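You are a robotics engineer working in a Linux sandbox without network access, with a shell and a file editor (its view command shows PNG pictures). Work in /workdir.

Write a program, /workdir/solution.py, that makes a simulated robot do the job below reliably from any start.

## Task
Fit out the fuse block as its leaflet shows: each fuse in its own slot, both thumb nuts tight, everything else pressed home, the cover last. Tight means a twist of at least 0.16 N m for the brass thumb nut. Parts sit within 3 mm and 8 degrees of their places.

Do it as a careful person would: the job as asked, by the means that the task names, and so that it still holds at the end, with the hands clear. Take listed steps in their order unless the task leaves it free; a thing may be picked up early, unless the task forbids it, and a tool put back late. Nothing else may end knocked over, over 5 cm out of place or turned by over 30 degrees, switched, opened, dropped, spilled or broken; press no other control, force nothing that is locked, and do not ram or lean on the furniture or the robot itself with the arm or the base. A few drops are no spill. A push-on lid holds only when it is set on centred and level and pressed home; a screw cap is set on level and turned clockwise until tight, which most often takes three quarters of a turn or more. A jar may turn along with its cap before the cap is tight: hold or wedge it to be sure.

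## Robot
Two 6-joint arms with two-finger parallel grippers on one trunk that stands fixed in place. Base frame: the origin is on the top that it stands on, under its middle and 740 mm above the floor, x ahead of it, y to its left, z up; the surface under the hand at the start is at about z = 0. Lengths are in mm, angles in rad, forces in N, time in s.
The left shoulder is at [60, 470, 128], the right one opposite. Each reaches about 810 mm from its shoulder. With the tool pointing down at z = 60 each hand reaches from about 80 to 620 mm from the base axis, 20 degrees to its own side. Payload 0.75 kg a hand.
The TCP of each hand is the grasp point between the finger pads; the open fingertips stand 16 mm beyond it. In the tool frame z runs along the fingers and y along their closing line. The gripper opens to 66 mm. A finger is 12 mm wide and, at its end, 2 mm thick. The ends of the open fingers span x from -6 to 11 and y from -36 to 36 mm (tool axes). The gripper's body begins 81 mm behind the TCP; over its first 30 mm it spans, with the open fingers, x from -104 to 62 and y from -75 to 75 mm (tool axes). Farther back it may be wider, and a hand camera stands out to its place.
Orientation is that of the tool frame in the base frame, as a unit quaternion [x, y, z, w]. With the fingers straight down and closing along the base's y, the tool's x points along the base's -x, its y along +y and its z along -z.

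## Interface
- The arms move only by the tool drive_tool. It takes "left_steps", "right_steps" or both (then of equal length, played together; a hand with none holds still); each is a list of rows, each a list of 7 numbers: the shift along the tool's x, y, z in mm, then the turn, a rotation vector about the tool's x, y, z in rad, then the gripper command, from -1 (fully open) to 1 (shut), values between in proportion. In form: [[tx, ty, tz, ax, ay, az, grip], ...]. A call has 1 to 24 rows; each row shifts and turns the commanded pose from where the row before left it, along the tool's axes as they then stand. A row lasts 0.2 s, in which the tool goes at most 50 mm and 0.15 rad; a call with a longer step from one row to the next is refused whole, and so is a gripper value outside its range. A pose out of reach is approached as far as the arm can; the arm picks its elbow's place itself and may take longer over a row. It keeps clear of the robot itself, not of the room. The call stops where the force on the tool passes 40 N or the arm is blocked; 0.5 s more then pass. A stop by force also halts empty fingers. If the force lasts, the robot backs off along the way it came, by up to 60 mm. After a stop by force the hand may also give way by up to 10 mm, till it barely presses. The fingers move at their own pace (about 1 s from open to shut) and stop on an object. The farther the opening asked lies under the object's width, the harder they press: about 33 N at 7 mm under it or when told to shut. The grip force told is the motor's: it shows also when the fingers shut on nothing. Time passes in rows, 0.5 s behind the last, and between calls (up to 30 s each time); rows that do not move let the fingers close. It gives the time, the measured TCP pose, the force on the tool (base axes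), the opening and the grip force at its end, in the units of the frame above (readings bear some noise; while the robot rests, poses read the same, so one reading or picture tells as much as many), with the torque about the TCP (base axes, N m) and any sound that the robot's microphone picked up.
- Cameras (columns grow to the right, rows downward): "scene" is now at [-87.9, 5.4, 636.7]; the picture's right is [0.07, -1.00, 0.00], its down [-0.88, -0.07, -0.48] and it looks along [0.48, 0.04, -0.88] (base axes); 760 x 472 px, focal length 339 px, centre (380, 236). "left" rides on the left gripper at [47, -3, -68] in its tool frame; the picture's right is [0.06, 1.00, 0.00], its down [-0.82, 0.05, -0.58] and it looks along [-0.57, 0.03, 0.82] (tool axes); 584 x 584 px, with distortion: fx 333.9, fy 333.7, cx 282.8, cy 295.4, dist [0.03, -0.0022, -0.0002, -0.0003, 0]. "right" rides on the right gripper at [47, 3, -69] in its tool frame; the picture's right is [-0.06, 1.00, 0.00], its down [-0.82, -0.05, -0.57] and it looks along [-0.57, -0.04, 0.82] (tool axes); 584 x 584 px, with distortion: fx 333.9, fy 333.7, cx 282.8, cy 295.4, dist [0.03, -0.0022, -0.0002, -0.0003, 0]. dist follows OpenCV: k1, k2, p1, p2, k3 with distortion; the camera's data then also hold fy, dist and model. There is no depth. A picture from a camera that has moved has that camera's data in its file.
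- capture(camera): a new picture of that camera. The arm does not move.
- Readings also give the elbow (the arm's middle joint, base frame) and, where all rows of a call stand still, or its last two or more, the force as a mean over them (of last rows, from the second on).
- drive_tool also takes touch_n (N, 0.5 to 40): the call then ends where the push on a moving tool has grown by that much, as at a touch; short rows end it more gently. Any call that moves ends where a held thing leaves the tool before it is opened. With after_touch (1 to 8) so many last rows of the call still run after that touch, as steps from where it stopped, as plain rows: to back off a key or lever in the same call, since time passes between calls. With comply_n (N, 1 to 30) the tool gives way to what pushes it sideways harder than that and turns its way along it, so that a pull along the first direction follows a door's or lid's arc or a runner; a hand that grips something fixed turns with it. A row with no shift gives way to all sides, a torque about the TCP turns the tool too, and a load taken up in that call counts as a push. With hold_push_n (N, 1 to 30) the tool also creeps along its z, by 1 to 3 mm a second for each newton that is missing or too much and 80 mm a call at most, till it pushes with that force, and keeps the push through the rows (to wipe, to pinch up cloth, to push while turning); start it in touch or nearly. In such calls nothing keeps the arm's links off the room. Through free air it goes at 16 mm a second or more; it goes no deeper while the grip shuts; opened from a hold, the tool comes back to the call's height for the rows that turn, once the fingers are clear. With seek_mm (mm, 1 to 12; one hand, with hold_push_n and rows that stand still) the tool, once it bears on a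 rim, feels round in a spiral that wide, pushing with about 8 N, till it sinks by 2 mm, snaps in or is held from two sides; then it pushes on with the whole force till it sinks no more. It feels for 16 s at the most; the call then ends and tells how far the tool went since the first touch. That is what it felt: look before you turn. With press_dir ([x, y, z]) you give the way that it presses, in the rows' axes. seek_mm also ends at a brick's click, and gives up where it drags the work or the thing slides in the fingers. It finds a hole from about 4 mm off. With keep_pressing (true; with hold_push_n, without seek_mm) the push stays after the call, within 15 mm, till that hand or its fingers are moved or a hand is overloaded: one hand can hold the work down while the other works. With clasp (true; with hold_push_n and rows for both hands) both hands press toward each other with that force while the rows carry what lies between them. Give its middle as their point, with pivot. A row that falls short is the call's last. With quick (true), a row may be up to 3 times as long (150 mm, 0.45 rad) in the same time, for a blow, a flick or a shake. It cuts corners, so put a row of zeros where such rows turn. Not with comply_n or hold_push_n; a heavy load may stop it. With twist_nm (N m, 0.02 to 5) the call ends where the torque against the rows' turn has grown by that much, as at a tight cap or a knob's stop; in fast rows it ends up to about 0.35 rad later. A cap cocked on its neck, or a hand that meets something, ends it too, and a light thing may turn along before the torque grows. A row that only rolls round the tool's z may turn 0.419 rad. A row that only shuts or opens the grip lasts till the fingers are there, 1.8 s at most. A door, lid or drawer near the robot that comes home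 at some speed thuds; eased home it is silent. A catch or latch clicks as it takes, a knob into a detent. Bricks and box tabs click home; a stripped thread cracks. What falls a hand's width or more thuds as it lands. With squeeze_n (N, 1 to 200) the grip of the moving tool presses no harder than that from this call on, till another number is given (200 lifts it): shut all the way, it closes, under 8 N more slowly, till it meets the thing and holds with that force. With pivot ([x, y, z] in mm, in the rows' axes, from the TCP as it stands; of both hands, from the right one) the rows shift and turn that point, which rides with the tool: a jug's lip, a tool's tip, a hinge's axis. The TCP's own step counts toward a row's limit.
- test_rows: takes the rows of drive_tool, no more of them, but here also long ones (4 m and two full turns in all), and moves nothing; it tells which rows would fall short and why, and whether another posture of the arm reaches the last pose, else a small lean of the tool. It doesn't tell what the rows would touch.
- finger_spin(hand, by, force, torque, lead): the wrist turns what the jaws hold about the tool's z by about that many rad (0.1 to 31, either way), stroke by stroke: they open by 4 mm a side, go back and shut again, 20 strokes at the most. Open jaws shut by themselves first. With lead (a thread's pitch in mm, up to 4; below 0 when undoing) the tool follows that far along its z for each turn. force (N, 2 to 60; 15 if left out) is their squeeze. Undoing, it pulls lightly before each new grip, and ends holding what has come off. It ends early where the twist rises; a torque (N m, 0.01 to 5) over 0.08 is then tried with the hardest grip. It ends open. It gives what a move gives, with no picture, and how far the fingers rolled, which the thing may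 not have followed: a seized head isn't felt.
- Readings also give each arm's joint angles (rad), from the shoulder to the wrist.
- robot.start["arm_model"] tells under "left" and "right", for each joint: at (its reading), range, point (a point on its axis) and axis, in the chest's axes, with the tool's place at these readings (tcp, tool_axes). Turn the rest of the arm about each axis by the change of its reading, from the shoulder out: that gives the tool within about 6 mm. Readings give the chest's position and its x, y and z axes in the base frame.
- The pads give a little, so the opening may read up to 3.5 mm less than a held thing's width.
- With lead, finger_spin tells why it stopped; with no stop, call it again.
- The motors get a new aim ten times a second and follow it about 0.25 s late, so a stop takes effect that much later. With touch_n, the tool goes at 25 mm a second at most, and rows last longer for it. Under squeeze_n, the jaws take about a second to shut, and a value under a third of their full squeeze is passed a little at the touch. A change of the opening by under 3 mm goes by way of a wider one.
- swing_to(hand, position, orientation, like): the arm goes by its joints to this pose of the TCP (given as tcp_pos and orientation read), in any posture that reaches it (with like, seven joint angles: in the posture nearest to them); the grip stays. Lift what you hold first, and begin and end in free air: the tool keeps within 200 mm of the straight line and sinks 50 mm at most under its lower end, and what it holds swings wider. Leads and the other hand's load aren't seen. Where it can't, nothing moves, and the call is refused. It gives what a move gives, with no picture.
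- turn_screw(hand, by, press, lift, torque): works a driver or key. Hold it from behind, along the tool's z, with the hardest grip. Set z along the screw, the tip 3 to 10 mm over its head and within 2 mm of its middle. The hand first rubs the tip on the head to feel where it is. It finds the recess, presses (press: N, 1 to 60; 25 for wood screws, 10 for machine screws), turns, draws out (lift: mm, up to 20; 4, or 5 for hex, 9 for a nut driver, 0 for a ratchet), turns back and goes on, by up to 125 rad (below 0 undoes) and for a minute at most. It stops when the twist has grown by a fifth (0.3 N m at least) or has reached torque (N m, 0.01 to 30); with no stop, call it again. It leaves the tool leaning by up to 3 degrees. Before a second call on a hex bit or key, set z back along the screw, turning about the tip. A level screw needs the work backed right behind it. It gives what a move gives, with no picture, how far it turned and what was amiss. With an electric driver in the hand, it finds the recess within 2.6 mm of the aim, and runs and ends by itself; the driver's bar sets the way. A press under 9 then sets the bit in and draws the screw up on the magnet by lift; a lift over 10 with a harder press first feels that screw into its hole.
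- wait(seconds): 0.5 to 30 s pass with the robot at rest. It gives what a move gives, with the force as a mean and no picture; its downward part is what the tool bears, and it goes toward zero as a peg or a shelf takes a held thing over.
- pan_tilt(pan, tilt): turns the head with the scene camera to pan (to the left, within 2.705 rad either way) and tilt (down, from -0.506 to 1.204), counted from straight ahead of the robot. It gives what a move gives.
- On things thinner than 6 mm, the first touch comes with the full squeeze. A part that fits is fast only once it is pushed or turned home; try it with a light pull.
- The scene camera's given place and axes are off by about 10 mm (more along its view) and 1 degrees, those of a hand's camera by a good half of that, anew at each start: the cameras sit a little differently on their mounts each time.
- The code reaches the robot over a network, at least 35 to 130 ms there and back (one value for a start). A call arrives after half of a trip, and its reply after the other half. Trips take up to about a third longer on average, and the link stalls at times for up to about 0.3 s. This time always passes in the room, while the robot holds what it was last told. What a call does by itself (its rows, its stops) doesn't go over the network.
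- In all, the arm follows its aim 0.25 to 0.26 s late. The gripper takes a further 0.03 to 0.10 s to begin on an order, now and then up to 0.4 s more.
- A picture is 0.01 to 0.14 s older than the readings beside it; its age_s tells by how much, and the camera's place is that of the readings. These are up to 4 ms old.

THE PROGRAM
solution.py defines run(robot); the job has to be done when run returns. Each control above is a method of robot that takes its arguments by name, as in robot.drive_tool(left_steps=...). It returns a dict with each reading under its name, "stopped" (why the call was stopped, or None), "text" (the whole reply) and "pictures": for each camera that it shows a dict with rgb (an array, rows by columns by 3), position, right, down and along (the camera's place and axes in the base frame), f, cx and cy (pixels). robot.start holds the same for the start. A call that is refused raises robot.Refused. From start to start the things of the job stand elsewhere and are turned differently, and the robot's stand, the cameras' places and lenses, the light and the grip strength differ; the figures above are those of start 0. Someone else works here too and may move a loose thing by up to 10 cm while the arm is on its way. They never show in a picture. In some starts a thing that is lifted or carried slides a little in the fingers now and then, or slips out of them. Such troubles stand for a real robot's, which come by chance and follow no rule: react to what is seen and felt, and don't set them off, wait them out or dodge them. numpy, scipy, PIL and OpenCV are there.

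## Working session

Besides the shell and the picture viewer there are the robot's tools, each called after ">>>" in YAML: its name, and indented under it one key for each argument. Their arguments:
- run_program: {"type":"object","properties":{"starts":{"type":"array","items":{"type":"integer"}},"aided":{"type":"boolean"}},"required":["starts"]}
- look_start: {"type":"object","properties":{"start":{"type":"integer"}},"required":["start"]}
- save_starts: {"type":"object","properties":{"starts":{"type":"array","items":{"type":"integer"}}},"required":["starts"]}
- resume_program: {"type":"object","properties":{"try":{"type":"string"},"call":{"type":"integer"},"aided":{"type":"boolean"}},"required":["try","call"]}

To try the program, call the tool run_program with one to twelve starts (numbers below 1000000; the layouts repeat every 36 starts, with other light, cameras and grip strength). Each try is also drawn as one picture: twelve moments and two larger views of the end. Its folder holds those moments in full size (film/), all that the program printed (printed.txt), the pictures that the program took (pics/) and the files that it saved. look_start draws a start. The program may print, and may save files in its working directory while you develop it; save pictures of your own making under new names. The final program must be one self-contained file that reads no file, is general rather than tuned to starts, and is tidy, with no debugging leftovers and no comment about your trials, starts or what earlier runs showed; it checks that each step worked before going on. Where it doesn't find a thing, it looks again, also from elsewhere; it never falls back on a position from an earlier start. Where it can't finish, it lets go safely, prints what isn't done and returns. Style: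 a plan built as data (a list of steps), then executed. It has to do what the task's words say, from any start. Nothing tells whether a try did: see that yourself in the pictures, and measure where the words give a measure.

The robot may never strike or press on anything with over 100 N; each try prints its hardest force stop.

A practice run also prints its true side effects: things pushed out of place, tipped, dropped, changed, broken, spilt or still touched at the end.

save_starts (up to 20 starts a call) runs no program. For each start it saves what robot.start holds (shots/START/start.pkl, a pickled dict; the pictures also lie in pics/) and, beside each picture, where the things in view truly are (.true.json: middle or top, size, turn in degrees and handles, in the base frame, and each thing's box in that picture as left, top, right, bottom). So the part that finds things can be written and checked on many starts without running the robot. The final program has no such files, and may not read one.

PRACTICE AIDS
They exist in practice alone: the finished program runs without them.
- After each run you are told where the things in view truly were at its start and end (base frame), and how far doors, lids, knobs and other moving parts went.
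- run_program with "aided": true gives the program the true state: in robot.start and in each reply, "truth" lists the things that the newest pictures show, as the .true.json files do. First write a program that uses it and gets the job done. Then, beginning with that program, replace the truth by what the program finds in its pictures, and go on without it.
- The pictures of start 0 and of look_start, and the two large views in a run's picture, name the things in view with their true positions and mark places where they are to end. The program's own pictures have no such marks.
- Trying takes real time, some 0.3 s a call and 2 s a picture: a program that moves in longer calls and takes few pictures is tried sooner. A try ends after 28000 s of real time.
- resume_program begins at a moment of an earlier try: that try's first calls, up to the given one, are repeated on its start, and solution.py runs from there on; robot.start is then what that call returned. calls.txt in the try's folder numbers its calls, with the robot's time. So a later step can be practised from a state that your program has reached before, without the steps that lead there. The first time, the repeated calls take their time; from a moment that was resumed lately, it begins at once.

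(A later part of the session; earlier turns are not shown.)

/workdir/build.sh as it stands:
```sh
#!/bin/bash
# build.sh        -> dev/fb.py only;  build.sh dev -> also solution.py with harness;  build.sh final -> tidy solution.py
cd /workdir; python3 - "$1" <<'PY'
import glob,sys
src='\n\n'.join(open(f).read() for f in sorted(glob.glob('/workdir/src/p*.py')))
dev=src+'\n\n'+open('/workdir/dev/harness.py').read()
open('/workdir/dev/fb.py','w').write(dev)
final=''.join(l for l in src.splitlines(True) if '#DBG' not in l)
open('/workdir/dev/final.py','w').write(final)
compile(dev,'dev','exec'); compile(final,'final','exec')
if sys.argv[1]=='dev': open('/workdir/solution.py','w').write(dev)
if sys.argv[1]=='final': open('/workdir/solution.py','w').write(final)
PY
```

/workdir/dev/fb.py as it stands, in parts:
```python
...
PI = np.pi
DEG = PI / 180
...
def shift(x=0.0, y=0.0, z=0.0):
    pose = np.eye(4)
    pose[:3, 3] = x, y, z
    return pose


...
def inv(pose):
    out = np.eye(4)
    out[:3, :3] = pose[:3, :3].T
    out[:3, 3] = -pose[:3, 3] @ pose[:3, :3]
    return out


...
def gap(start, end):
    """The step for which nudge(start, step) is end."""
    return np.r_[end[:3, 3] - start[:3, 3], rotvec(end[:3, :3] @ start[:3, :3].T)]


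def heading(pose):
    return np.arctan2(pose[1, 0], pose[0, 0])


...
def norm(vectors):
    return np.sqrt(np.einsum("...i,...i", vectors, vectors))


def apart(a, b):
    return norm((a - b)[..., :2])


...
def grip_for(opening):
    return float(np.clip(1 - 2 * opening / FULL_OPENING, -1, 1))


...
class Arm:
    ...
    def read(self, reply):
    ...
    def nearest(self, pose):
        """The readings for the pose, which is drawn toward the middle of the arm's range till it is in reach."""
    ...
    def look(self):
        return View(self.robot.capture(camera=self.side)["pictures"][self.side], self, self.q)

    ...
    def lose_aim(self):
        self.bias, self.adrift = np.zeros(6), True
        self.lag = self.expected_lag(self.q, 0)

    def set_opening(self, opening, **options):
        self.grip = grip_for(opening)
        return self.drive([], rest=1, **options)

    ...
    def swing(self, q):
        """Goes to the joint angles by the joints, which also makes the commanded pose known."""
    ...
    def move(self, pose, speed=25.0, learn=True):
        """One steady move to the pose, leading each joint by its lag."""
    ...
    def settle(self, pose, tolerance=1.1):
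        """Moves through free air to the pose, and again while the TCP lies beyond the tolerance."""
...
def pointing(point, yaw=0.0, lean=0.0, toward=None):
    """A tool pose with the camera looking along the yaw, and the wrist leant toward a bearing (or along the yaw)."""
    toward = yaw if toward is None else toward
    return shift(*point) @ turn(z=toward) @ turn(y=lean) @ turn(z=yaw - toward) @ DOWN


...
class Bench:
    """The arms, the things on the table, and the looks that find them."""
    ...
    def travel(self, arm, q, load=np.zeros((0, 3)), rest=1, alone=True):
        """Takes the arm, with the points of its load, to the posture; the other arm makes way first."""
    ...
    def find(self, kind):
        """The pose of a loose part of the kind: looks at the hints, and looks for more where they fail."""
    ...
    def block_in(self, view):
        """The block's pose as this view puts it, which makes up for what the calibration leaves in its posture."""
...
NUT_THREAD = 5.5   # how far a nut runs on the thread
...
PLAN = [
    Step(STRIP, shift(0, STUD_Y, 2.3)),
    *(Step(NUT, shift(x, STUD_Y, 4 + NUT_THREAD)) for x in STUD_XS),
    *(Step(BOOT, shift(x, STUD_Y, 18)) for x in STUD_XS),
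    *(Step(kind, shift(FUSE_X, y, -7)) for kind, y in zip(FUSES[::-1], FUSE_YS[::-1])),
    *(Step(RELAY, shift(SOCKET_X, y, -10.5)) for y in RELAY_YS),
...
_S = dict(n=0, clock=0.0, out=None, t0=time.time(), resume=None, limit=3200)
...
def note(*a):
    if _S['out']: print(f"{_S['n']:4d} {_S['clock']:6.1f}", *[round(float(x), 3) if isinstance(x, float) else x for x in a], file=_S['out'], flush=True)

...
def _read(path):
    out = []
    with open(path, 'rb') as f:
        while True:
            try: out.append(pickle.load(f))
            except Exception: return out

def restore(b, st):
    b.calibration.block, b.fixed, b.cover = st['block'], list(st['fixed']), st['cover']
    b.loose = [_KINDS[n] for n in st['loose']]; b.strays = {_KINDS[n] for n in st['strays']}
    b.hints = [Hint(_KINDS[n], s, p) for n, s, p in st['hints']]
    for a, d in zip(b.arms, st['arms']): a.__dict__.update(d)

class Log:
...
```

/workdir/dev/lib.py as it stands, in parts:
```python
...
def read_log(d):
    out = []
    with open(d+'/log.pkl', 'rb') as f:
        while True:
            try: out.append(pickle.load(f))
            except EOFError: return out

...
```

```bash
cd /workdir/dev && cat > t8.py <<'E'
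import lib, glob, sys, numpy as np
for d in sorted(glob.glob('/workdir/runs/03[56]_start*')):
    log=list(lib.read_log(d)); L={n:(nm,kw,r) for n,nm,kw,r in log}
    st=[l.split() for l in open(d+'/out.txt') if ' stroke ' in l]
    ns=[int(s[0]) for s in st]
    groups=[[0]]
    for i in range(1,len(ns)):
        if any(L[m][0]=='capture' for m in range(ns[i-1],ns[i]) if m in L): groups.append([])
        groups[-1].append(i)
    for g in groups:
        a,b=ns[g[0]],ns[g[-1]]
        c0=max(m for m in L if m<a and L[m][0]=='capture')
        side='right' if 'right_steps' in L[a][1] else 'left'
        p=np.array(L[a][2][side+'_tcp_pos'])
        def nut(m):
            ts=[t for t in L[m][2].get('truth') or [] if 'nut' in t['name'] and np.linalg.norm((np.array(t['centre'])-p)[:2])<22 and t['centre'][2]>45]
            return ts[0] if ts else None
        t0=nut(c0); t1=next((nut(m) for m in sorted(L) if m>b and L[m][0]=='capture' and nut(m)),None)
        tot=sum(float(st[i][5]) for i in g)
        if t0 and t1: print(d[-12:],len(g),'z',t0['centre'][2],t1['centre'][2],'turned',round((t0['yaw']-t1['yaw'])%360),'hand',round(tot),[(st[i][4],round(float(st[i][5]))) for i in g if st[i][3]=='200'][-7:])
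E
python3 t8.py 2>&1 | cut -c1-200 | head -60; python3 - <<'E'
import lib
L={n:(nm,kw,r) for n,nm,kw,r in lib.read_log('/workdir/runs/036_start219')}
print(L[296][2]['text'][:900]); print([t for t in L[296][2]['truth'] if 'nut' in t['name']][:2] if L[296][2].get('truth') else None)
E
```

```text
Traceback (most recent call last):
  File "/workdir/dev/t8.py", line 19, in <module>
    tot=sum(float(st[i][5]) for i in g)
  File "/workdir/dev/t8.py", line 19, in <genexpr>
    tot=sum(float(st[i][5]) for i in g)
            ~~~~~^^^^^^^^^^
ValueError: could not convert string to float: '['
clock: 547.3
left_tcp_pos: [335.3, 421.4, 279.5]
left_orientation: [0.02, 1.0, 0.015, 0.015]
left_contact_force: [-0.1, -1.2, 0.9]
left_torque: [-0.02, -0.01, -0.02]
left_opening: 66.2
left_finger_force: 0.1
left_joint angles: [0.201, -0.267, 0.0, 1.684, -0.037, 1.702, 0.154]
left_elbow: [39.5, 474.3, 431.9]
right_tcp_pos: [219.0, -19.2, 63.2]
right_orientation: [0.998, 0.064, 0.005, 0.009]
right_contact_force: [-1.1, -1.1, 1.5]
right_torque: [0.05, -0.01, -0.07]
right_opening: 22.4
right_finger_force: 28.3
right_joint angles: [1.237, 0.506, 0.0, 1.401, -0.017, 1.248, -2.026]
right_elbow: [123.1, -282.5, 362.9]
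right joints allow a turn about the tool's z of: [5.061, -0.873]
chest position: [-0.0, 0.0, 127.9]
chest axes: [[1.0, 0.0, 0.0], [0.0, 1.0, 0.0], [0.0, 0.0, 1.0]]
stopped in row 11 (right hand): the torque grew by the amount asked; the commanded pose is now the measured one
[{'name': 'brass thumb nut', 'centre': [157.0, -250.0, 7.0], 'size': [24.0, 24.0, 13.0], 'yaw': -95.0, 'tilt': 0, 'foot_top_z': [0.0, 13.0]}, {'name': 'brass thumb nut', 'centre': [223.0, -18.0, 51.0], 'size': [24.0, 24.0, 13.0], 'yaw': -38.0, 'tilt': 0, 'foot_top_z': [45.0, 58.0]}]
```

```bash
cd /workdir/dev && sed -i 's/03\[56\]_start/036_start/' t8.py && python3 t8.py 2>&1 | cut -c1-200 | head -40; grep -m3 " stroke " ../runs/035_start181/out.txt | cut -c1-150; grep -n "" ../runs/020_start0/printed.txt | cut -c1-170 | tail -25;  grep -n "" ../runs/021_start0/printed.txt | cut -c1-170 | head -40
```

```text
036_start218 34 z 57.0 51.0 turned 17 hand 2197 [('0.23', 11), ('0.23', 5), ('0.23', 5)]
036_start218 34 z 57.0 51.0 turned 17 hand 2213 [('0.23', 10), ('0.23', 11), ('0.23', 12)]
036_start219 35 z 57.0 51.0 turned 17 hand 2277 [('0.23', 49), ('0.215', 21), ('0.215', 21), ('0.215', 21)]
036_start219 34 z 57.0 51.0 turned 17 hand 2249 [('0.23', 23), ('0.23', 25), ('0.23', 3)]
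036_start234 36 z 57.0 51.0 turned 19 hand 2352 [('0.23', 49), ('0.215', 27), ('0.215', 1), ('0.215', 2)]
036_start234 34 z 57.0 51.0 turned 18 hand 2222 [('0.23', 15), ('0.23', 13), ('0.23', 14)]
036_start235 34 z 57.0 51.0 turned 20 hand 2282 [('0.23', 45), ('0.23', 16), ('0.23', 15)]
036_start235 34 z 57.0 51.0 turned 17 hand 2217 [('0.23', 32), ('0.23', 3), ('0.23', 3)]
036_start236 34 z 57.0 51.0 turned 18 hand 2245 [('0.23', 17), ('0.23', 18), ('0.23', 21)]
036_start236 34 z 57.0 51.0 turned 16 hand 2240 [('0.23', 15), ('0.23', 17), ('0.23', 18)]
036_start239 34 z 57.0 51.0 turned 17 hand 2191 [('0.23', 50), ('0.215', 9), ('0.215', 3), ('0.215', 3)]
036_start239 34 z 57.0 51.0 turned 18 hand 2245 [('0.23', 16), ('0.23', 18), ('0.23', 19)]
036_start240 39 z 57.0 51.0 turned 21 hand 2394 [('0.23', 44), ('0.23', 49), ('0.215', 49), ('0.2', 19), ('0.2', 19), ('0.2', 20)]
036_start240 34 z 57.0 51.0 turned 18 hand 2239 [('0.23', 21), ('0.23', 22), ('0.23', 23)]
036_start241 35 z 57.0 51.0 turned 16 hand 2295 [('0.23', 50), ('0.215', 23), ('0.215', 25), ('0.215', 26)]
036_start241 34 z 57.0 51.0 turned 18 hand 2250 [('0.23', 19), ('0.23', 20), ('0.23', 22)]
036_start244 34 z 57.0 51.0 turned 17 hand 2219 [('0.23', 11), ('0.23', 12), ('0.23', 12)]
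036_start244 2 z 57.0 57.0 turned 47 hand 74 []
036_start244 34 z 57.0 51.0 turned 345 hand 2182 [('0.23', 31), ('0.23', 2), ('0.23', 2)]
036_start245 35 z 57.0 51.0 turned 17 hand 2211 [('0.23', 50), ('0.215', 50), ('0.2', 6), ('0.2', 1), ('0.2', 2)]
036_start245 34 z 57.0 51.0 turned 17 hand 2233 [('0.23', 15), ('0.23', 17), ('0.23', 17)]
 104  217.9 stroke 20 84.29 [ 0.56 -0.05 -0.27] 22.4 0.03 False 
 108  224.0 stroke 20 84.367 [ 0.26 -2.17  1.22] 22.5 0.03 False 
 112  230.1 stroke 20 84.204 [ 0.52 -1.53  2.21] 22.5 0.04 False 
```

```bash
cd /workdir/dev && ls ../runs/020_start0 ../runs/021_start0 | head -30; python3 - <<'E' | cut -c1-190 | head -90
import lib, numpy as np
for d in ('020_start0','021_start0'):
    print(d)
    try: log=list(lib.read_log('/workdir/runs/'+d))
    except Exception as e: print(e); continue
    last=None; out=[]
    for n,nm,kw,r in log:
        ts=[(t['centre'],t['yaw']) for t in r.get('truth') or [] if 'nut' in t['name'] and t['centre'][2]>45]
        tq=r.get('right_torque',[0,0,0])[2]
        if (ts and ts!=last and nm=='capture') or abs(tq)>0.09 or kw.get('twist_nm',0)>0.1:
            out.append((n,nm,{k:v for k,v in kw.items() if 'steps' not in k},tq,r.get('right_finger_force'),r.get('right_joint angles',[0])[-1],ts,(r.get('stopped') or '')[:25]))
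        if ts: last=ts
    for o in out[-42:]: print(*o)
E
```

```text
../runs/020_start0:
cal.pkl
calls.txt
film
film.png
log.pkl
out.txt
pics
printed.txt
raw
solution.py

../runs/021_start0:
cal.pkl
calls.txt
film
film.png
log.pkl
out.txt
pics
printed.txt
raw
solution.py
020_start0
19 drive_tool {} -0.1 0.4 -2.852 [] 
21 drive_tool {'twist_nm': 0.1} -0.11 7.5 -1.375 [] stopped in row 8 (right h
32 drive_tool {} 0.1 8.4 -2.847 [] 
33 drive_tool {} 0.1 8.9 -2.833 [] 
34 drive_tool {} 0.12 8.3 -2.82 [] 
35 drive_tool {} 0.12 8.8 -2.805 [] 
37 drive_tool {} 0.1 9.0 -2.688 [] 
43 drive_tool {} 0.15 12.8 -2.864 [] 
44 drive_tool {} 0.16 12.5 -2.85 [] 
45 drive_tool {} 0.12 12.4 -2.836 [] 
46 drive_tool {} 0.16 12.3 -2.817 [] 
47 drive_tool {} 0.11 12.0 -2.806 [] 
48 drive_tool {} 0.12 12.7 -2.789 [] 
49 drive_tool {} 0.1 13.1 -2.695 [] 
50 drive_tool {} 0.12 14.8 -2.59 [] 
60 drive_tool {} 0.11 22.6 -2.868 [] 
61 drive_tool {} 0.14 22.3 -2.854 [] 
62 drive_tool {} 0.18 22.5 -2.84 [] 
63 drive_tool {} 0.2 21.9 -2.822 [] 
64 drive_tool {} 0.17 22.7 -2.808 [] 
65 drive_tool {} 0.18 22.5 -2.796 [] 
66 drive_tool {} 0.25 22.3 -2.697 [] 
67 drive_tool {} 0.25 23.1 -2.602 [] 
74 drive_tool {} 0.16 33.4 -2.873 [] 
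75 drive_tool {} 0.16 33.5 -2.861 [] 
76 drive_tool {} 0.15 33.2 -2.843 [] 
77 drive_tool {} 0.14 33.2 -2.829 [] 
78 drive_tool {} 0.15 32.8 -2.812 [] 
79 drive_tool {} 0.12 33.0 -2.798 [] 
80 drive_tool {} 0.21 33.4 -2.698 [] 
81 drive_tool {} 0.34 33.0 -2.604 [] 
021_start0
0 start {} 0.31 32.8 -2.602 [] 
1 drive_tool {} 0.39 33.0 -2.494 [] 
2 drive_tool {} 0.33 33.2 -2.405 [] 
3 drive_tool {} 0.16 32.6 -2.292 [] 
4 drive_tool {} 0.27 33.0 -2.201 [] 
5 drive_tool {} 0.27 32.7 -2.096 [] 
6 drive_tool {} 0.32 33.3 -2.002 [] 
7 drive_tool {} 0.47 32.8 -1.909 [] 
8 drive_tool {} 0.15 33.4 -1.801 [] 
9 drive_tool {} 0.2 32.3 -1.691 [] 
10 drive_tool {} 0.33 33.2 -1.597 [] 
12 drive_tool {} 0.17 32.4 -1.4 [] 
```

```bash
cd /workdir && grep -n " stroke 200" runs/036_start245/out.txt | cut -c1-120 | head -6; sed -n 300,306p runs/036_start218/calls.txt; cat > solution.py <<'E'
import numpy as np
def run(robot):
    out=open('curve.txt','w')
    p=np.array(robot.start['right_tcp_pos']); print(p,robot.start['right_opening'])
    def roll(deg,g,rest=3):
        n=int(abs(deg)/15)+1
        return robot.drive_tool(right_steps=[[0,0,0,0,0,float(np.radians(deg)/n),g]]*n+[[0,0,0,0,0,0,g]]*rest)
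    def show(tag,r):
        c=robot.capture(camera='right')
        t=[t for t in c['truth'] if 'nut' in t['name'] and np.linalg.norm((np.array(t['centre'])-p)[:2])<22]
        print(tag,round(np.degrees(r['right_joint angles'][-1]),1),'tq',r['right_torque'][2],'F',r['right_contact_force'],r['right_finger_force'],'nut',t and t[0]['yaw'],r.get('heard'),r['stopped'],file=out,flush=True)
    def shut(): return robot.drive_tool(right_steps=[[0,0,0,0,0,0,1]],squeeze_n=200)
    def opn(): return robot.drive_tool(right_steps=[[0,0,0,0,0,0,0.09]])
    show('open',roll(0,0.09))
    for i in range(3): show('free',roll(3,0.09))
    show('shut',shut())
    for i in range(12): show('on',roll(1.5,1))
    opn(); show('open',roll(15,0.09)); show('shut',shut())
    for i in range(16): show('off',roll(-3,1))
    opn(); show('open',roll(-3,0.09)); show('shut',shut())
    for i in range(28): show('on again',roll(2,1))
    opn()
E
```

```text
63: 193  355.1 stroke 200 0.23 49.856 [-0.06 -2.53  0.75] 22.2 0.05 False 
74: 264  464.7 stroke 200 0.215 49.709 [-0.17 -2.58  2.46] 21.8 0.08 False 
79: 296  513.1 stroke 200 0.2 5.513 [ 0.21 -0.16 -0.45] 22.4 -0.14 True 
80: 300  516.9 stroke 200 0.2 1.405 [ 1.06  0.13 -0.62] 22.1 -0.13 True 
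81: 304  521.3 stroke 200 0.2 1.554 [ 1.68 -0.   -0.63] 22.2 -0.16 True 
132: 506  829.2 stroke 200 0.23 14.691 [ 0.19 -0.73  0.63] 21.9 -0.12 True 
300 516.4 s drive_tool
301 517.3 s drive_tool
302 518.1 s drive_tool
303 519.7 s drive_tool
304 520.6 s swing_to
305 525.2 s drive_tool
306 525.3 s capture
```

>>> resume_program:
  try: "036_start218"
  call: 302
  aided: true

```text
start 218: the program ran to its end; ended at 615 s after 133 calls; force stops 0; side effects: none; picture: runs/038_start218/film.png
truly, at the start (base frame, mm): main fuse strip middle [433.0, -153.0, 7.0], turned -108.0 degrees; orange fuse middle [142.0, 75.0, 3.0], turned -34.0 degrees; red fuse middle [372.0, 406.0, 3.0], turned 93.0 degrees; blue fuse middle [91.0, 204.0, 3.0], turned -8.0 degrees; yellow fuse middle [169.0, -107.0, 3.0], turned 136.0 degrees; white fuse middle [216.0, 390.0, 3.0], turned -128.0 degrees; green fuse middle [138.0, 32.0, 3.0], turned 83.0 degrees; black relay middle [427.0, 115.0, 18.0], turned -147.0 degrees; black relay middle [369.0, 94.0, 18.0], turned 165.0 degrees; silver flasher can middle [142.0, 316.0, 22.0], turned -125.0 degrees; brass thumb nut middle [373.0, -236.0, 7.0], turned 17.0 degrees; brass thumb nut middle [310.0, -238.0, 7.0], turned -90.0 degrees; red stud boot middle [279.0, -199.0, 7.0], turned -59.0 degrees; clear cover middle [445.0, -381.0, 48.0], turned -158.0 degrees; fuse rest middle [320.0, 255.0, 7.0], turned -90.0 degrees; leaflet middle [587.0, -31.0, 133.0], turned -90.0 degrees
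truly, at the end (base frame, mm): main fuse strip middle [294.0, -119.0, 50.0], turned -90.0 degrees; orange fuse middle [142.0, 75.0, 3.0], turned -34.0 degrees; red fuse middle [372.0, 406.0, 3.0], turned 93.0 degrees; blue fuse middle [91.0, 204.0, 3.0], turned -8.0 degrees; yellow fuse middle [169.0, -107.0, 3.0], turned 136.0 degrees; white fuse middle [216.0, 390.0, 3.0], turned -128.0 degrees; green fuse middle [138.0, 32.0, 3.0], turned 83.0 degrees; black relay middle [427.0, 115.0, 18.0], turned -147.0 degrees; black relay middle [369.0, 94.0, 18.0], turned 165.0 degrees; silver flasher can middle [142.0, 316.0, 22.0], turned -125.0 degrees; brass thumb nut middle [323.0, -118.0, 51.0], turned 150.0 degrees; brass thumb nut middle [310.0, -238.0, 7.0], turned -90.0 degrees; red stud boot middle [279.0, -199.0, 7.0], turned -59.0 degrees; clear cover middle [445.0, -381.0, 48.0], turned -158.0 degrees; leaflet middle [587.0, -31.0, 133.0], turned -90.0 degrees; fuse rest middle [320.0, 255.0, 7.0], turned -90.0 degrees
[ 318.8 -113.3   69.5] 29.7
```

```bash
cd /workdir && cp solution.py dev/curve_test.py && cp final_037.py solution.py && cmp solution.py runs/037_start246/solution.py && echo restored; cut -c1-120 runs/038_start218/curve.txt
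```

```text
restored
open -150.5 tq -0.01 F [0.5, 0.8, 0.7] 0.0 nut 156.0 None None
free -148.3 tq 0.03 F [0.7, 0.6, -0.2] 0.1 nut 156.0 None None
free -145.2 tq 0.04 F [0.5, 0.0, 0.0] 0.1 nut 156.0 None None
free -142.1 tq 0.03 F [0.2, -0.8, -0.3] 0.0 nut 156.0 None None
shut -142.1 tq 0.06 F [0.3, 0.3, 0.1] 33.2 nut 156.0 None None
on -141.3 tq 0.22 F [0.8, 0.3, 0.5] 32.5 nut 155.0 None None
on -139.6 tq 0.23 F [0.1, 0.1, 0.6] 33.0 nut 154.0 None None
on -138.2 tq 0.24 F [0.4, -0.8, -0.5] 33.4 nut 152.0 None None
on -136.4 tq 0.27 F [0.2, 0.1, -0.4] 32.7 nut 151.0 None None
on -135.1 tq 0.27 F [0.7, 0.2, 0.7] 32.4 nut 150.0 None None
on -133.5 tq 0.27 F [0.5, 0.3, -0.2] 33.1 nut 149.0 None None
on -132.1 tq 0.23 F [-0.4, -2.2, 0.4] 32.7 nut 149.0 None None
on -130.4 tq 0.25 F [-0.8, -1.2, -0.4] 32.6 nut 148.0 None None
on -129.2 tq 0.25 F [-0.5, -0.3, -0.4] 32.8 nut 148.0 None None
on -127.4 tq 0.28 F [0.0, -1.2, 0.1] 32.6 nut 147.0 None None
on -126.1 tq 0.23 F [0.2, -1.5, 0.6] 33.0 nut 147.0 None None
on -124.6 tq 0.23 F [-1.1, -0.6, 2.2] 32.6 nut 147.0 None None
open -109.3 tq 0.04 F [0.5, 1.1, -0.3] 0.1 nut 147.0 None None
shut -109.3 tq 0.02 F [-0.6, -1.8, 0.3] 32.9 nut 147.0 None None
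off -110.8 tq -0.28 F [0.5, 0.6, 0.4] 33.4 nut 148.0 None None
off -113.7 tq -0.23 F [-1.1, 1.4, -1.3] 32.7 nut 150.0 None None
off -117.2 tq -0.18 F [-0.8, 0.2, -0.7] 33.3 nut 154.0 None None
off -120.2 tq -0.16 F [-1.4, 0.2, -0.4] 33.1 nut 157.0 None None
off -123.5 tq -0.08 F [-1.4, 0.3, 0.1] 33.5 nut 160.0 None None
off -126.4 tq -0.11 F [-1.8, 0.3, 0.8] 33.1 nut 163.0 None None
off -129.5 tq -0.05 F [-2.1, -0.5, 0.6] 33.0 nut 166.0 None None
off -132.6 tq -0.04 F [-1.6, 0.5, 2.9] 32.9 nut 169.0 None None
off -135.4 tq -0.03 F [0.1, 0.7, 0.2] 33.1 nut 172.0 None None
off -138.4 tq -0.07 F [-1.5, -0.4, -0.5] 33.5 nut 175.0 None None
off -141.7 tq -0.07 F [-1.1, -0.3, 1.5] 33.1 nut 178.0 None None
off -144.3 tq -0.08 F [0.2, 0.7, 0.8] 32.8 nut -179.0 None None
off -147.3 tq -0.04 F [-0.2, -1.5, -0.5] 32.7 nut -176.0 None None
off -150.6 tq -0.07 F [-0.7, -1.4, 2.2] 32.8 nut -173.0 None None
off -153.5 tq -0.07 F [-0.5, -1.5, -0.5] 33.1 nut -170.0 None None
off -156.3 tq -0.05 F [0.3, -0.3, -0.4] 32.5 nut -167.0 None None
open -159.3 tq -0.05 F [0.0, 1.1, 0.7] 0.1 nut -167.0 None None
shut -159.5 tq -0.08 F [0.5, -0.1, -0.4] 32.8 nut -166.0 None None
on again -158.3 tq 0.05 F [0.4, 0.7, 0.6] 33.4 nut -167.0 None None
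on again -156.3 tq 0.07 F [1.1, 1.4, 1.1] 32.5 nut -169.0 None None
on again -154.1 tq 0.04 F [0.4, 0.1, 1.9] 32.9 nut -171.0 None None
on again -152.3 tq 0.08 F [0.5, -0.2, 2.2] 33.0 nut -173.0 None None
on again -150.3 tq 0.06 F [1.3, -0.2, 1.8] 33.1 nut -175.0 None None
on again -148.2 tq 0.05 F [0.2, -0.1, 1.6] 33.1 nut -177.0 None None
on again -146.3 tq 0.04 F [1.9, 0.3, 0.5] 33.3 nut -179.0 None None
on again -144.3 tq 0.08 F [-0.2, 0.0, 1.3] 32.8 nut 179.0 None None
on again -142.3 tq 0.07 F [-0.2, -0.1, 0.2] 33.5 nut 178.0 None None
on again -140.2 tq 0.04 F [1.4, 1.6, 0.3] 33.1 nut 176.0 None None
on again -138.2 tq 0.07 F [0.5, 1.1, -0.9] 33.4 nut 174.0 None None
on again -136.3 tq 0.11 F [0.7, -0.3, 1.6] 33.4 nut 172.0 None None
on again -134.1 tq 0.05 F [0.3, 1.4, -0.6] 33.1 nut 170.0 None None
on again -132.3 tq 0.11 F [0.8, 0.6, 0.1] 32.7 nut 168.0 None None
on again -130.2 tq 0.13 F [1.2, 0.5, 0.2] 32.8 nut 167.0 None None
on again -128.2 tq 0.12 F [0.6, 1.7, 0.9] 32.9 nut 165.0 None None
on again -126.4 tq 0.1 F [0.9, 0.3, -0.5] 33.0 nut 164.0 None None
on again -124.2 tq 0.11 F [1.0, 0.5, 0.9] 33.0 nut 162.0 None None
on again -122.4 tq 0.16 F [-0.2, -0.7, 0.9] 33.1 nut 161.0 None None
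on again -120.3 tq 0.15 F [0.9, 1.5, -0.6] 33.5 nut 160.0 None None
on again -118.3 tq 0.16 F [1.4, 0.4, 0.5] 32.2 nut 158.0 None None
on again -116.2 tq 0.22 F [0.9, 1.2, 0.3] 33.2 nut 157.0 None None
on again -114.6 tq 0.21 F [1.4, 0.9, 0.3] 32.6 nut 156.0 None None
on again -112.5 tq 0.2 F [1.4, 1.3, 0.8] 33.1 nut 155.0 None None
on again -110.5 tq 0.26 F [-0.4, 0.6, -0.6] 33.1 nut 153.0 None None
on again -108.5 tq 0.25 F [1.8, 0.2, -0.6] 33.5 nut 152.0 None None
on again -106.4 tq 0.28 F [0.9, 0.6, -0.6] 33.3 nut 151.0 None None
on again -104.5 tq 0.26 F [1.5, 0.2, 0.1] 32.9 nut 150.0 None None
```

```bash
cd /workdir/dev; python3 - <<'E' | cut -c1-220 | head -50
import lib, glob, numpy as np
for d in sorted(glob.glob('/workdir/runs/03[56]_start*')):
    L={n:(nm,kw,r) for n,nm,kw,r in lib.read_log(d)}
    ns=[n for n,(nm,kw,r) in L.items() if kw.get('twist_nm',0)>0.15 and 'right_steps' in kw]
    if not ns: print(d,'none'); continue
    free=[L[n][2]['right_torque'][2] for n,(nm,kw,r) in L.items() if kw.get('twist_nm',0)==0.1 and 'right_steps' in kw and not r['stopped']]
    print(d[-12:],'grip',np.round(np.mean([L[n-1][2]['right_finger_force'] for n in ns]),1),'free',np.round([np.mean(free),np.std(free)],3),'before',[L[n-1][2]['right_torque'][2] for n in ns][-6:],ns)
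E
grep -n "def grip_for" -A4 ../src/*.py; grep -n "NUT = " -B1 -A5 ../src/p6_parts.py; grep -n "^TIP" ../src/*.py
```

```text
035_start181 grip 32.9 free [0.05 0.03] before [-0.03, -0.06, 0.01, -0.07, 0.04, -0.07] [126, 153, 180, 202, 220, 241, 261, 279, 300, 304, 308, 312, 316, 324, 328, 534, 538]
035_start184 grip 24.0 free [0.04 0.02] before [-0.02, 0.01, 0.03, 0.03, 0.01] [295, 299, 513, 521, 528]
035_start186 grip 31.2 free [0.04 0.02] before [-0.07, 0.05, 0.03, -0.01] [342, 350, 639, 643]
035_start189 grip 25.0 free [0.05 0.03] before [0.07, 0.04, 0.0, 0.06, 0.04, 0.01] [117, 147, 180, 229, 246, 260, 264, 444, 448, 452, 456, 460, 464, 468, 472, 476, 480, 484, 488, 492, 496, 500, 504, 508, 512, 516, 520, 5
035_start190 grip 26.9 free [0.07 0.04] before [0.06, 0.04, 0.02, 0.02, 0.07, 0.0] [117, 135, 161, 190, 208, 228, 250, 265, 286, 300, 314, 318, 503, 507]
035_start191 grip 33.1 free [0.06 0.03] before [0.0, 0.0, 0.02, -0.07, 0.03, -0.08] [121, 180, 231, 235, 440, 444]
035_start194 grip 30.9 free [0.06 0.03] before [0.02, 0.01, -0.08, 0.02, 0.04, -0.07] [278, 285, 289, 293, 297, 306, 310, 314, 318, 322, 326, 334, 338, 447, 563, 567]
035_start197 grip 33.1 free [0.06 0.03] before [0.0, 0.02, -0.06, 0.05, -0.01] [233, 240, 244, 434, 438]
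/workdir/runs/035_start201 none
035_start211 grip 33.0 free [0.06 0.04] before [0.02, -0.04, -0.04, -0.02, -0.03, -0.05] [146, 174, 204, 230, 247, 264, 289, 293, 516, 520, 524, 531, 535, 539]
036_start218 grip 33.0 free [0.06 0.02] before [0.04, -0.11, -0.05, -0.03, -0.05, 0.02] [292, 296, 300, 513, 517, 521]
036_start219 grip 27.8 free [0.04 0.02] before [0.04, 0.03, -0.02, -0.01, -0.04, -0.06] [269, 296, 303, 310, 517, 521, 525]
036_start234 grip 26.9 free [0.05 0.02] before [0.0, -0.07, 0.01, 0.05, -0.05, -0.02] [165, 340, 344, 348, 557, 561, 565]
036_start235 grip 29.0 free [0.05 0.02] before [0.09, 0.04, -0.02, 0.02, -0.08, -0.06] [297, 304, 308, 520, 524, 528]
036_start236 grip 29.9 free [0.04 0.02] before [0.02, -0.07, 0.06, -0.01, 0.01, -0.05] [255, 259, 263, 454, 461, 465]
036_start239 grip 32.9 free [0.06 0.02] before [-0.03, 0.0, 0.05, 0.04, -0.05, 0.04] [259, 290, 294, 301, 520, 524, 528]
036_start240 grip 20.1 free [0.05 0.02] before [0.04, -0.01, -0.05, -0.04, -0.06, -0.04] [297, 304, 317, 333, 337, 341, 577, 581, 585]
036_start241 grip 27.9 free [0.05 0.03] before [-0.09, -0.02, -0.08, -0.06, -0.01, 0.03] [244, 309, 316, 324, 545, 553, 557]
036_start244 grip 33.0 free [0.06 0.02] before [0.01, -0.08, -0.01, 0.08, -0.06, -0.06] [295, 299, 307, 563, 567, 571]
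036_start245 grip 32.9 free [0.05 0.03] before [0.0, -0.03, 0.05, 0.0, 0.03, 0.01] [193, 264, 296, 300, 304, 506, 510, 514]
../src/p2_arm.py:16:def grip_for(opening):
../src/p2_arm.py-17-    return float(np.clip(1 - 2 * opening / FULL_OPENING, -1, 1))
../src/p2_arm.py-18-
../src/p2_arm.py-19-
../src/p2_arm.py-20-class Chain:
56-             "purple", (20, 20, 12), 0.4, 2, (UPRIGHT, ON_HEAD, ON_SIDE), (24, 18, 14), (8, 4.5), 26, 5, 0)
57:NUT = Kind("thumb nut", [drum(11.8, 4, 13, paint="brass"), drum(3.2, 13, 13.1), drum(6.5, 0, 4), drum(3.2, -0.1, 0)],
58-           "brass", (22, 22, 12), 0.44, ROUND, (UPRIGHT, ON_HEAD, ON_SIDE), (23, 0, 13), (8.5, 4.5), 19, 5, 0)
59-BOOT = Kind("stud boot", [drum(7.5, 0, 15, chamfer=2.4, paint="red"), drum(2.8, -0.1, 0)],
60-            "red", (13, 13, 12), 0.57, ROUND, (UPRIGHT, ON_SIDE, ON_HEAD), (15, 0, 15), (8.5, 4.5), 10.5, 5, 15)
61-RELAY = Kind("relay", [box(28, 28, 11, 36.3, paint="black grey"),
62-                       *blades(6.3, 11, [turn(z=i * PI / 2) @ shift(y=8.42) for i in range(4)], None)],
../src/p5_room.py:73:TIP = np.array([3.2, 0, 17])   # the middle of the fingers' ends, in the tool frame
../src/p6_parts.py:72:TIPPED_PATCHES = ((STRIP, "copper", (76, 16, 14)), (FLASHER, "brass", (10, 10, 15)), (FLASHER, "brass", (10, 10, 39)))
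```

```bash
cd /workdir && grep "=====" runs/036_start240/out.txt | head -5 | cut -c1-80; grep "=====" runs/036_start218/out.txt | head -4 | cut -c1-80; cat > dev/nutlab.py <<'E'

def lab_setup(robot):
    d = open('/workdir/resume.txt').read().strip(); start = robot.start
    st = min(_read(d + '/states.pkl'), key=lambda s: abs(s['clock'] - start['clock']))
    start = {**_read(d + '/log.pkl')[0][3], **{k: v for k, v in start.items() if k != 'pictures'}}
    _S['out'] = open('out.txt', 'w'); _S['n'], _S['clock'] = st['n'], st['clock']; _S['limit'] = 5000
    log = Log(robot, start); bench = Bench(log, [s.kind for s in PLAN]); restore(bench, st)
    return log, bench

class Lab:
    def __init__(s, robot, first_angle):
        s.robot, s.bench = lab_setup(robot); bench = s.bench
        s.seat = seat = bench.block @ PLAN[1].seat @ shift(z=-NUT_THREAD)
        s.middle = heading(bench.block) + PI * ((inv(bench.block) @ seat)[0, 3] > 0)
        s.arm = arm = bench.arms[1]; s.corr = np.eye(4)
        arm.set_opening(30); bench.travel(arm, arm.nearest(shift(z=34) @ s.at(25)), rest=2)
        s.corr = bench.block_in(arm.look()) @ inv(bench.block)
        s.zero = 0; s.zero = first_angle - s.angle()
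    def at(s, yaw, across=0.7, z=22): return s.corr @ pointing(s.seat[:3, 3] + [0, 0, z], s.middle + yaw * DEG) @ shift(-across)
    def angle(s):
        c = s.robot.capture(camera='right')
        t = [t for t in c['truth'] if 'nut' in t['name'] and apart(np.array(t['centre']), s.seat[:3, 3]) < 22]
        return (s.zero - t[0]['yaw'] + 180) % 360 - 180
    def line_up(s, pose):
        arm = s.arm
        for _ in range(3):
            x, y, z, _, _, roll = gap(np.eye(4), inv(pose) @ arm.pose())
            if abs(x) < 1.4 and abs(y) < 2 and -2.2 < z < 3.2 and abs(roll) < 4 * DEG: break
            arm.settle(shift(z=18) @ pose); arm.move(pose, learn=False)
    def goto(s, yaw, across=0.7, z=22):
        pose = s.at(yaw, across, z); arm = s.arm
        arm.roll(-gap(np.eye(4), inv(pose) @ arm.pose())[5], 0.41); s.line_up(pose); return pose
    def tq(s): return s.arm.reply['right_torque'][2]
    def undo(s):
        for _ in range(4):
            a = s.angle()
            if a < -1: break
            s.goto(-20); s.arm.set_opening(0, squeeze_n=200); s.arm.roll(-min(a + 6, 45) * DEG, 0.1); s.arm.set_opening(30)
        note('undone to', a)
    def pull(s, yaw, degrees, step, parts=1, across=2, z=22, **kw):
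        arm = s.arm; pose = s.goto(yaw, across, z); arm.set_opening(0, squeeze_n=200); q = arm.q[5]; r = []; off0 = (inv(pose) @ arm.pose())[:3, 3]
        for _ in range(parts):
            stop = arm.roll(degrees / parts * DEG, step, **kw); r.append(s.tq())
            if stop: break
        off = (inv(pose) @ arm.pose())[:3, 3]; f = arm.reply['right_finger_force']; F = arm.reply['right_contact_force']; t = (arm.q[5] - q) / DEG
        arm.set_opening(30)
        note('  pull', yaw, degrees, step, 'turned', round(t), bool(stop), r, 'F', F, f, off0, off, arm.sounds, 'A', s.angle())
E
cat > dev/lab1.py <<'E'

def run(robot):
    L = Lab(robot, 21)
    try:
        L.undo(); note('S1 slow long'); [L.pull(25, 50, 0.037, twist_nm=0.4) for _ in range(2)]
        L.undo(); note('S2 mid long'); [L.pull(25, 50, 0.12, twist_nm=0.4) for _ in range(2)]
        L.undo(); note('S3 parts'); [L.pull(25, 50, 0.037, parts=10) for _ in range(2)]
        L.undo(); note('S4 short'); [L.pull(y, 12, 0.037) for y in (20, 15, 10, 5, 0, -5, -10)]
        L.undo(); note('S5 fast'); [L.pull(25, 48, 0.41) for _ in range(2)]
        L.undo(); note('S6 across 4'); [L.pull(25, 50, 0.037, parts=5, across=4) for _ in range(2)]
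        L.undo(); note('S7 across 0'); [L.pull(25, 50, 0.037, parts=5, across=0) for _ in range(2)]
        L.undo(); note('S8 low'); [L.pull(25, 50, 0.037, parts=5, z=19) for _ in range(2)]
        L.undo(); note('S9 spin')
        for _ in range(3):
            L.goto(15); r = L.robot.finger_spin(hand='right', by=0.4, force=60, torque=0.28, lead=1.0); L.arm.read(r); L.arm.lose_aim(); L.arm.grip = grip_for(30); L.arm.swing(L.arm.q)
            note('  spin', r['text'][r['text'].find('chest axes'):][70:500].replace('\n', ' | '), 'A', L.angle())
    except Exception: note('CRASH', traceback.format_exc())
E
./build.sh && cat dev/fb.py dev/nutlab.py dev/lab1.py > solution.py && echo /workdir/runs/036_start240 > resume.txt && python3 -c "import ast;ast.parse(open('solution.py').read())"
```

```text
  44   83.3 ===== main fuse strip at (0, -73) cpu 48 real 270 MB 309
  69  160.8 ===== thumb nut at (28, -73) cpu 51 real 318 MB 309
 344  613.9 ===== thumb nut at (-28, -73) cpu 57 real 646 MB 309
 588  966.8 ===== stud boot at (28, -73) cpu 63 real 936 MB 309
 612 1009.1 ===== stud boot at (-28, -73) cpu 69 real 987 MB 309
  44   80.3 ===== main fuse strip at (0, -73) cpu 48 real 273 MB 305
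  69  155.6 ===== thumb nut at (28, -73) cpu 55 real 326 MB 305
 303  519.7 ===== thumb nut at (-28, -73) cpu 68 real 602 MB 305
 524  856.3 ===== stud boot at (28, -73) cpu 75 real 870 MB 305
```

>>> resume_program:
  try: "036_start240"
  call: 344
  aided: true

```text
start 240: the program ran to its end; ended at 1139 s after 414 calls; force stops 0; side effects: none; picture: runs/039_start240/film.png
truly, at the start (base frame, mm): main fuse strip middle [132.0, -231.0, 7.0], turned 45.0 degrees; orange fuse middle [297.0, 371.0, 3.0], turned 85.0 degrees; red fuse middle [168.0, -9.0, 7.0], turned -3.0 degrees; blue fuse middle [385.0, 246.0, 3.0], turned -136.0 degrees; yellow fuse middle [388.0, 10.0, 3.0], turned 147.0 degrees; white fuse middle [386.0, -119.0, 3.0], turned -6.0 degrees; green fuse middle [412.0, 118.0, 3.0], turned -39.0 degrees; black relay middle [12.0, 148.0, 18.0], turned 144.0 degrees; black relay middle [136.0, 85.0, 18.0], turned -33.0 degrees; silver flasher can middle [413.0, 185.0, 22.0], turned 33.0 degrees; brass thumb nut middle [199.0, -405.0, 7.0], turned 154.0 degrees; red stud boot middle [358.0, -250.0, 7.0], turned -145.0 degrees; brass thumb nut middle [424.0, -162.0, 7.0], turned 111.0 degrees; red stud boot middle [176.0, -319.0, 7.0], turned -42.0 degrees; clear cover middle [369.0, -404.0, 48.0], turned 137.0 degrees; fuse rest middle [270.0, 205.0, 7.0], turned -90.0 degrees
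truly, at the end (base frame, mm): main fuse strip middle [244.0, -168.0, 50.0], turned -91.0 degrees; orange fuse middle [297.0, 371.0, 3.0], turned 85.0 degrees; red fuse middle [168.0, -9.0, 7.0], turned -3.0 degrees; blue fuse middle [385.0, 246.0, 3.0], turned -136.0 degrees; yellow fuse middle [388.0, 10.0, 3.0], turned 147.0 degrees; white fuse middle [386.0, -119.0, 3.0], turned -6.0 degrees; green fuse middle [412.0, 118.0, 3.0], turned -39.0 degrees; black relay middle [12.0, 148.0, 18.0], turned 144.0 degrees; black relay middle [136.0, 85.0, 18.0], turned -33.0 degrees; silver flasher can middle [413.0, 185.0, 22.0], turned 33.0 degrees; brass thumb nut middle [199.0, -405.0, 7.0], turned 154.0 degrees; red stud boot middle [358.0, -250.0, 7.0], turned -145.0 degrees; brass thumb nut middle [273.0, -168.0, 51.0], turned -96.0 degrees; red stud boot middle [176.0, -319.0, 7.0], turned -42.0 degrees; clear cover middle [369.0, -404.0, 48.0], turned 137.0 degrees; leaflet middle [558.0, 27.0, 133.0], turned -88.0 degrees
```

```bash
cd /workdir && cp final_037.py solution.py && cut -c13-260 $(ls -d runs/*_start240 | tail -1)/out.txt | head -70
```

```text
block here [ 0.15 -0.25 -0.28] [ 0.03 -0.17  0.07]
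undone to 19.0
S1 slow long
  pull 25 50 0.037 turned 48 False [0.25] F [0.7, 2.9, 1.0] 20.1 [-0.51  0.05  3.04] [-0.9  -3.    3.29]  A 20.0
  pull 25 50 0.037 turned 49 False [0.28] F [1.2, 4.0, 0.0] 20.1 [-0.25  0.29  1.35] [-2.17 -4.61  2.03]  A 21.0
undone to 19.0
S2 mid long
  pull 25 50 0.12 turned 49 False [0.35] F [0.1, 2.6, 0.5] 20.1 [0.83 0.12 2.52] [-1.   -3.12  2.83]  A 19.0
  pull 25 50 0.12 turned 49 False [0.26] F [0.6, 5.3, -0.5] 20.1 [-0.57 -0.06  3.07] [-0.73 -2.7   3.12]  A 20.0
undone to 18.0
S3 parts
  pull 25 50 0.037 turned 49 False [0.14, 0.23, 0.23, 0.2, 0.11, 0.17, 0.05, 0.19, 0.27, 0.25] F [0.8, 2.3, 0.5] 19.4 [-0.6   0.02  2.55] [-1.48 -3.78  2.72]  A 15.0
  pull 25 50 0.037 turned 50 False [0.06, 0.13, 0.23, 0.18, 0.19, 0.12, 0.17, 0.12, 0.2, 0.2] F [1.1, 4.5, 0.6] 20.3 [-0.96  0.11  2.38] [-2.09 -4.27  2.86]  A 19.0
undone to 17.0
S4 short
  pull 20 12 0.037 turned 11 False [0.19] F [0.8, 1.3, 3.0] 20.2 [0.17 0.01 2.53] [ 0.39 -0.27  2.89]  A 9.0
  pull 15 12 0.037 turned 11 False [0.17] F [0.4, 1.0, 2.1] 20.0 [-1.23  0.07  2.99] [-0.67 -0.19  3.01]  A 12.0
  pull 10 12 0.037 turned 11 False [0.1] F [-0.9, 1.1, -0.3] 19.8 [-0.42 -0.02  3.62] [-1.08 -0.45  3.61]  A 13.0
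  pull 5 12 0.037 turned 11 False [0.07] F [0.9, 2.4, 2.6] 19.8 [-1.11 -0.15  1.32] [-0.7  -0.25  1.8 ]  A 13.0
  pull 0 12 0.037 turned 12 False [0.11] F [0.6, 1.5, 5.1] 19.7 [-0.9   0.31  1.92] [-1.5  -0.39  2.23]  A 13.0
  pull -5 12 0.037 turned 11 False [0.22] F [2.3, 2.4, 0.1] 19.9 [-0.61  0.13  1.64] [-0.66 -0.39  2.57]  A 13.0
  pull -10 12 0.037 turned 11 False [0.25] F [-0.8, 1.8, 3.7] 19.7 [-0.61  0.19  2.13] [-1.16 -0.52  2.03]  A 16.0
undone to -5.0
S5 fast
  pull 25 48 0.41 turned 47 False [0.23] F [1.2, 3.4, 0.3] 20.1 [-0.4   0.12  2.44] [-0.77 -2.4   2.61]  A 15.0
  pull 25 48 0.41 turned 47 False [0.29] F [0.8, 2.9, 2.5] 20.1 [0.02 0.11 1.25] [-2.38 -3.87  1.64]  A 17.0
undone to -6.0
S6 across 4
  pull 25 50 0.037 turned 48 False [0.1, 0.15, 0.04, 0.25, 0.48] F [2.4, 4.4, 1.6] 20.0 [-0.7  -0.01  0.98] [-1.59 -5.37  1.26]  A 20.0
  pull 25 50 0.037 turned 49 False [0.09, 0.29, 0.21, 0.42, 0.56] F [3.6, 5.5, -0.2] 19.5 [-1.1   0.19  0.95] [-1.7  -5.41  1.66]  A 46.0
undone to 45.0
S7 across 0
  pull 25 50 0.037 turned 49 False [0.2, 0.14, 0.15, 0.14, 0.23] F [-0.2, 2.2, -0.5] 20.2 [-2.12  0.01  2.81] [-3.55 -3.83  3.21]  A 45.0
  pull 25 50 0.037 turned 49 False [0.14, 0.22, 0.14, 0.16, 0.21] F [1.0, 3.3, 4.0] 19.5 [-0.82  0.06  0.92] [-1.53 -1.54  1.96]  A 45.0
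undone to 44.0
S8 low
  pull 25 50 0.037 turned 49 False [0.2, 0.19, 0.12, 0.11, 0.44] F [1.7, 2.5, 2.2] 19.8 [-1.46 -0.01  2.15] [-1.72 -3.61  2.96]  A 49.0
  pull 25 50 0.037 turned 49 False [0.1, 0.26, 0.18, 0.01, 0.43] F [1.6, 3.1, 1.5] 20.0 [-2.45  0.15  2.94] [-2.35 -3.91  3.16]  A 52.0
undone to 52.0
S9 spin
  spin s rolled: 0.401 | strokes: 1 A 51.0
  spin s rolled: 0.401 | strokes: 1 A 51.0
  spin s rolled: 0.401 | strokes: 1 A 51.0
```

```bash
cd /workdir; cat > dev/lab2.py <<'E'

def undo(s):
    for i in range(5):
        a = s.angle()
        if a < 12: break
        if a < 25 and i < 2: s.goto(-20, 2, 20); s.arm.set_opening(0, squeeze_n=200); s.arm.roll(-(a - 4 + 12 * i) * DEG, 0.06)
        else: s.goto(-25, 4, 19); s.arm.set_opening(0, squeeze_n=200); s.arm.roll(-50 * DEG, 0.06)
        s.arm.set_opening(30)
    note('undone to', a)

def run(robot):
    L = Lab(robot, 21)
    try:
        for k in range(2):
            undo(L); note('V1 z19 a2 30..-12'); [L.pull(30, 42, 0.037, z=19, twist_nm=0.42) for _ in range(2)]
            undo(L); note('V4 z21 a2 slower'); [L.pull(28, 46, 0.018, z=21, twist_nm=0.42) for _ in range(2)]
            undo(L); note('V5 z19 a4 25..-10'); [L.pull(25, 35, 0.037, z=19, across=4, twist_nm=0.42) for _ in range(2)]
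            undo(L); note('V6 z18 a0.7 30..-20'); [L.pull(30, 50, 0.037, z=18, across=0.7, twist_nm=0.42) for _ in range(2)]
    except Exception: note('CRASH', traceback.format_exc())
E
cat dev/fb.py dev/nutlab.py dev/lab2.py > solution.py
```

```text
(no output)
```

>>> resume_program:
  try: "036_start240"
  call: 344
  aided: true

```text
start 240: the program ran to its end; ended at 998 s after 257 calls; force stops 0; side effects: none; picture: runs/040_start240/film.png
truly, at the start (base frame, mm): main fuse strip middle [132.0, -231.0, 7.0], turned 45.0 degrees; orange fuse middle [297.0, 371.0, 3.0], turned 85.0 degrees; red fuse middle [168.0, -9.0, 7.0], turned -3.0 degrees; blue fuse middle [385.0, 246.0, 3.0], turned -136.0 degrees; yellow fuse middle [388.0, 10.0, 3.0], turned 147.0 degrees; white fuse middle [386.0, -119.0, 3.0], turned -6.0 degrees; green fuse middle [412.0, 118.0, 3.0], turned -39.0 degrees; black relay middle [12.0, 148.0, 18.0], turned 144.0 degrees; black relay middle [136.0, 85.0, 18.0], turned -33.0 degrees; silver flasher can middle [413.0, 185.0, 22.0], turned 33.0 degrees; brass thumb nut middle [199.0, -405.0, 7.0], turned 154.0 degrees; red stud boot middle [358.0, -250.0, 7.0], turned -145.0 degrees; brass thumb nut middle [424.0, -162.0, 7.0], turned 111.0 degrees; red stud boot middle [176.0, -319.0, 7.0], turned -42.0 degrees; clear cover middle [369.0, -404.0, 48.0], turned 137.0 degrees; fuse rest middle [270.0, 205.0, 7.0], turned -90.0 degrees
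truly, at the end (base frame, mm): main fuse strip middle [244.0, -169.0, 50.0], turned -90.0 degrees; orange fuse middle [297.0, 371.0, 3.0], turned 85.0 degrees; red fuse middle [168.0, -9.0, 7.0], turned -3.0 degrees; blue fuse middle [385.0, 246.0, 3.0], turned -136.0 degrees; yellow fuse middle [388.0, 10.0, 3.0], turned 147.0 degrees; white fuse middle [386.0, -119.0, 3.0], turned -6.0 degrees; green fuse middle [412.0, 118.0, 3.0], turned -39.0 degrees; black relay middle [12.0, 148.0, 18.0], turned 144.0 degrees; black relay middle [136.0, 85.0, 18.0], turned -33.0 degrees; silver flasher can middle [413.0, 185.0, 22.0], turned 33.0 degrees; brass thumb nut middle [199.0, -405.0, 7.0], turned 154.0 degrees; red stud boot middle [358.0, -250.0, 7.0], turned -145.0 degrees; brass thumb nut middle [273.0, -168.0, 51.0], turned -67.0 degrees; red stud boot middle [176.0, -319.0, 7.0], turned -42.0 degrees; clear cover middle [369.0, -404.0, 48.0], turned 137.0 degrees; leaflet middle [558.0, 27.0, 133.0], turned -88.0 degrees
```

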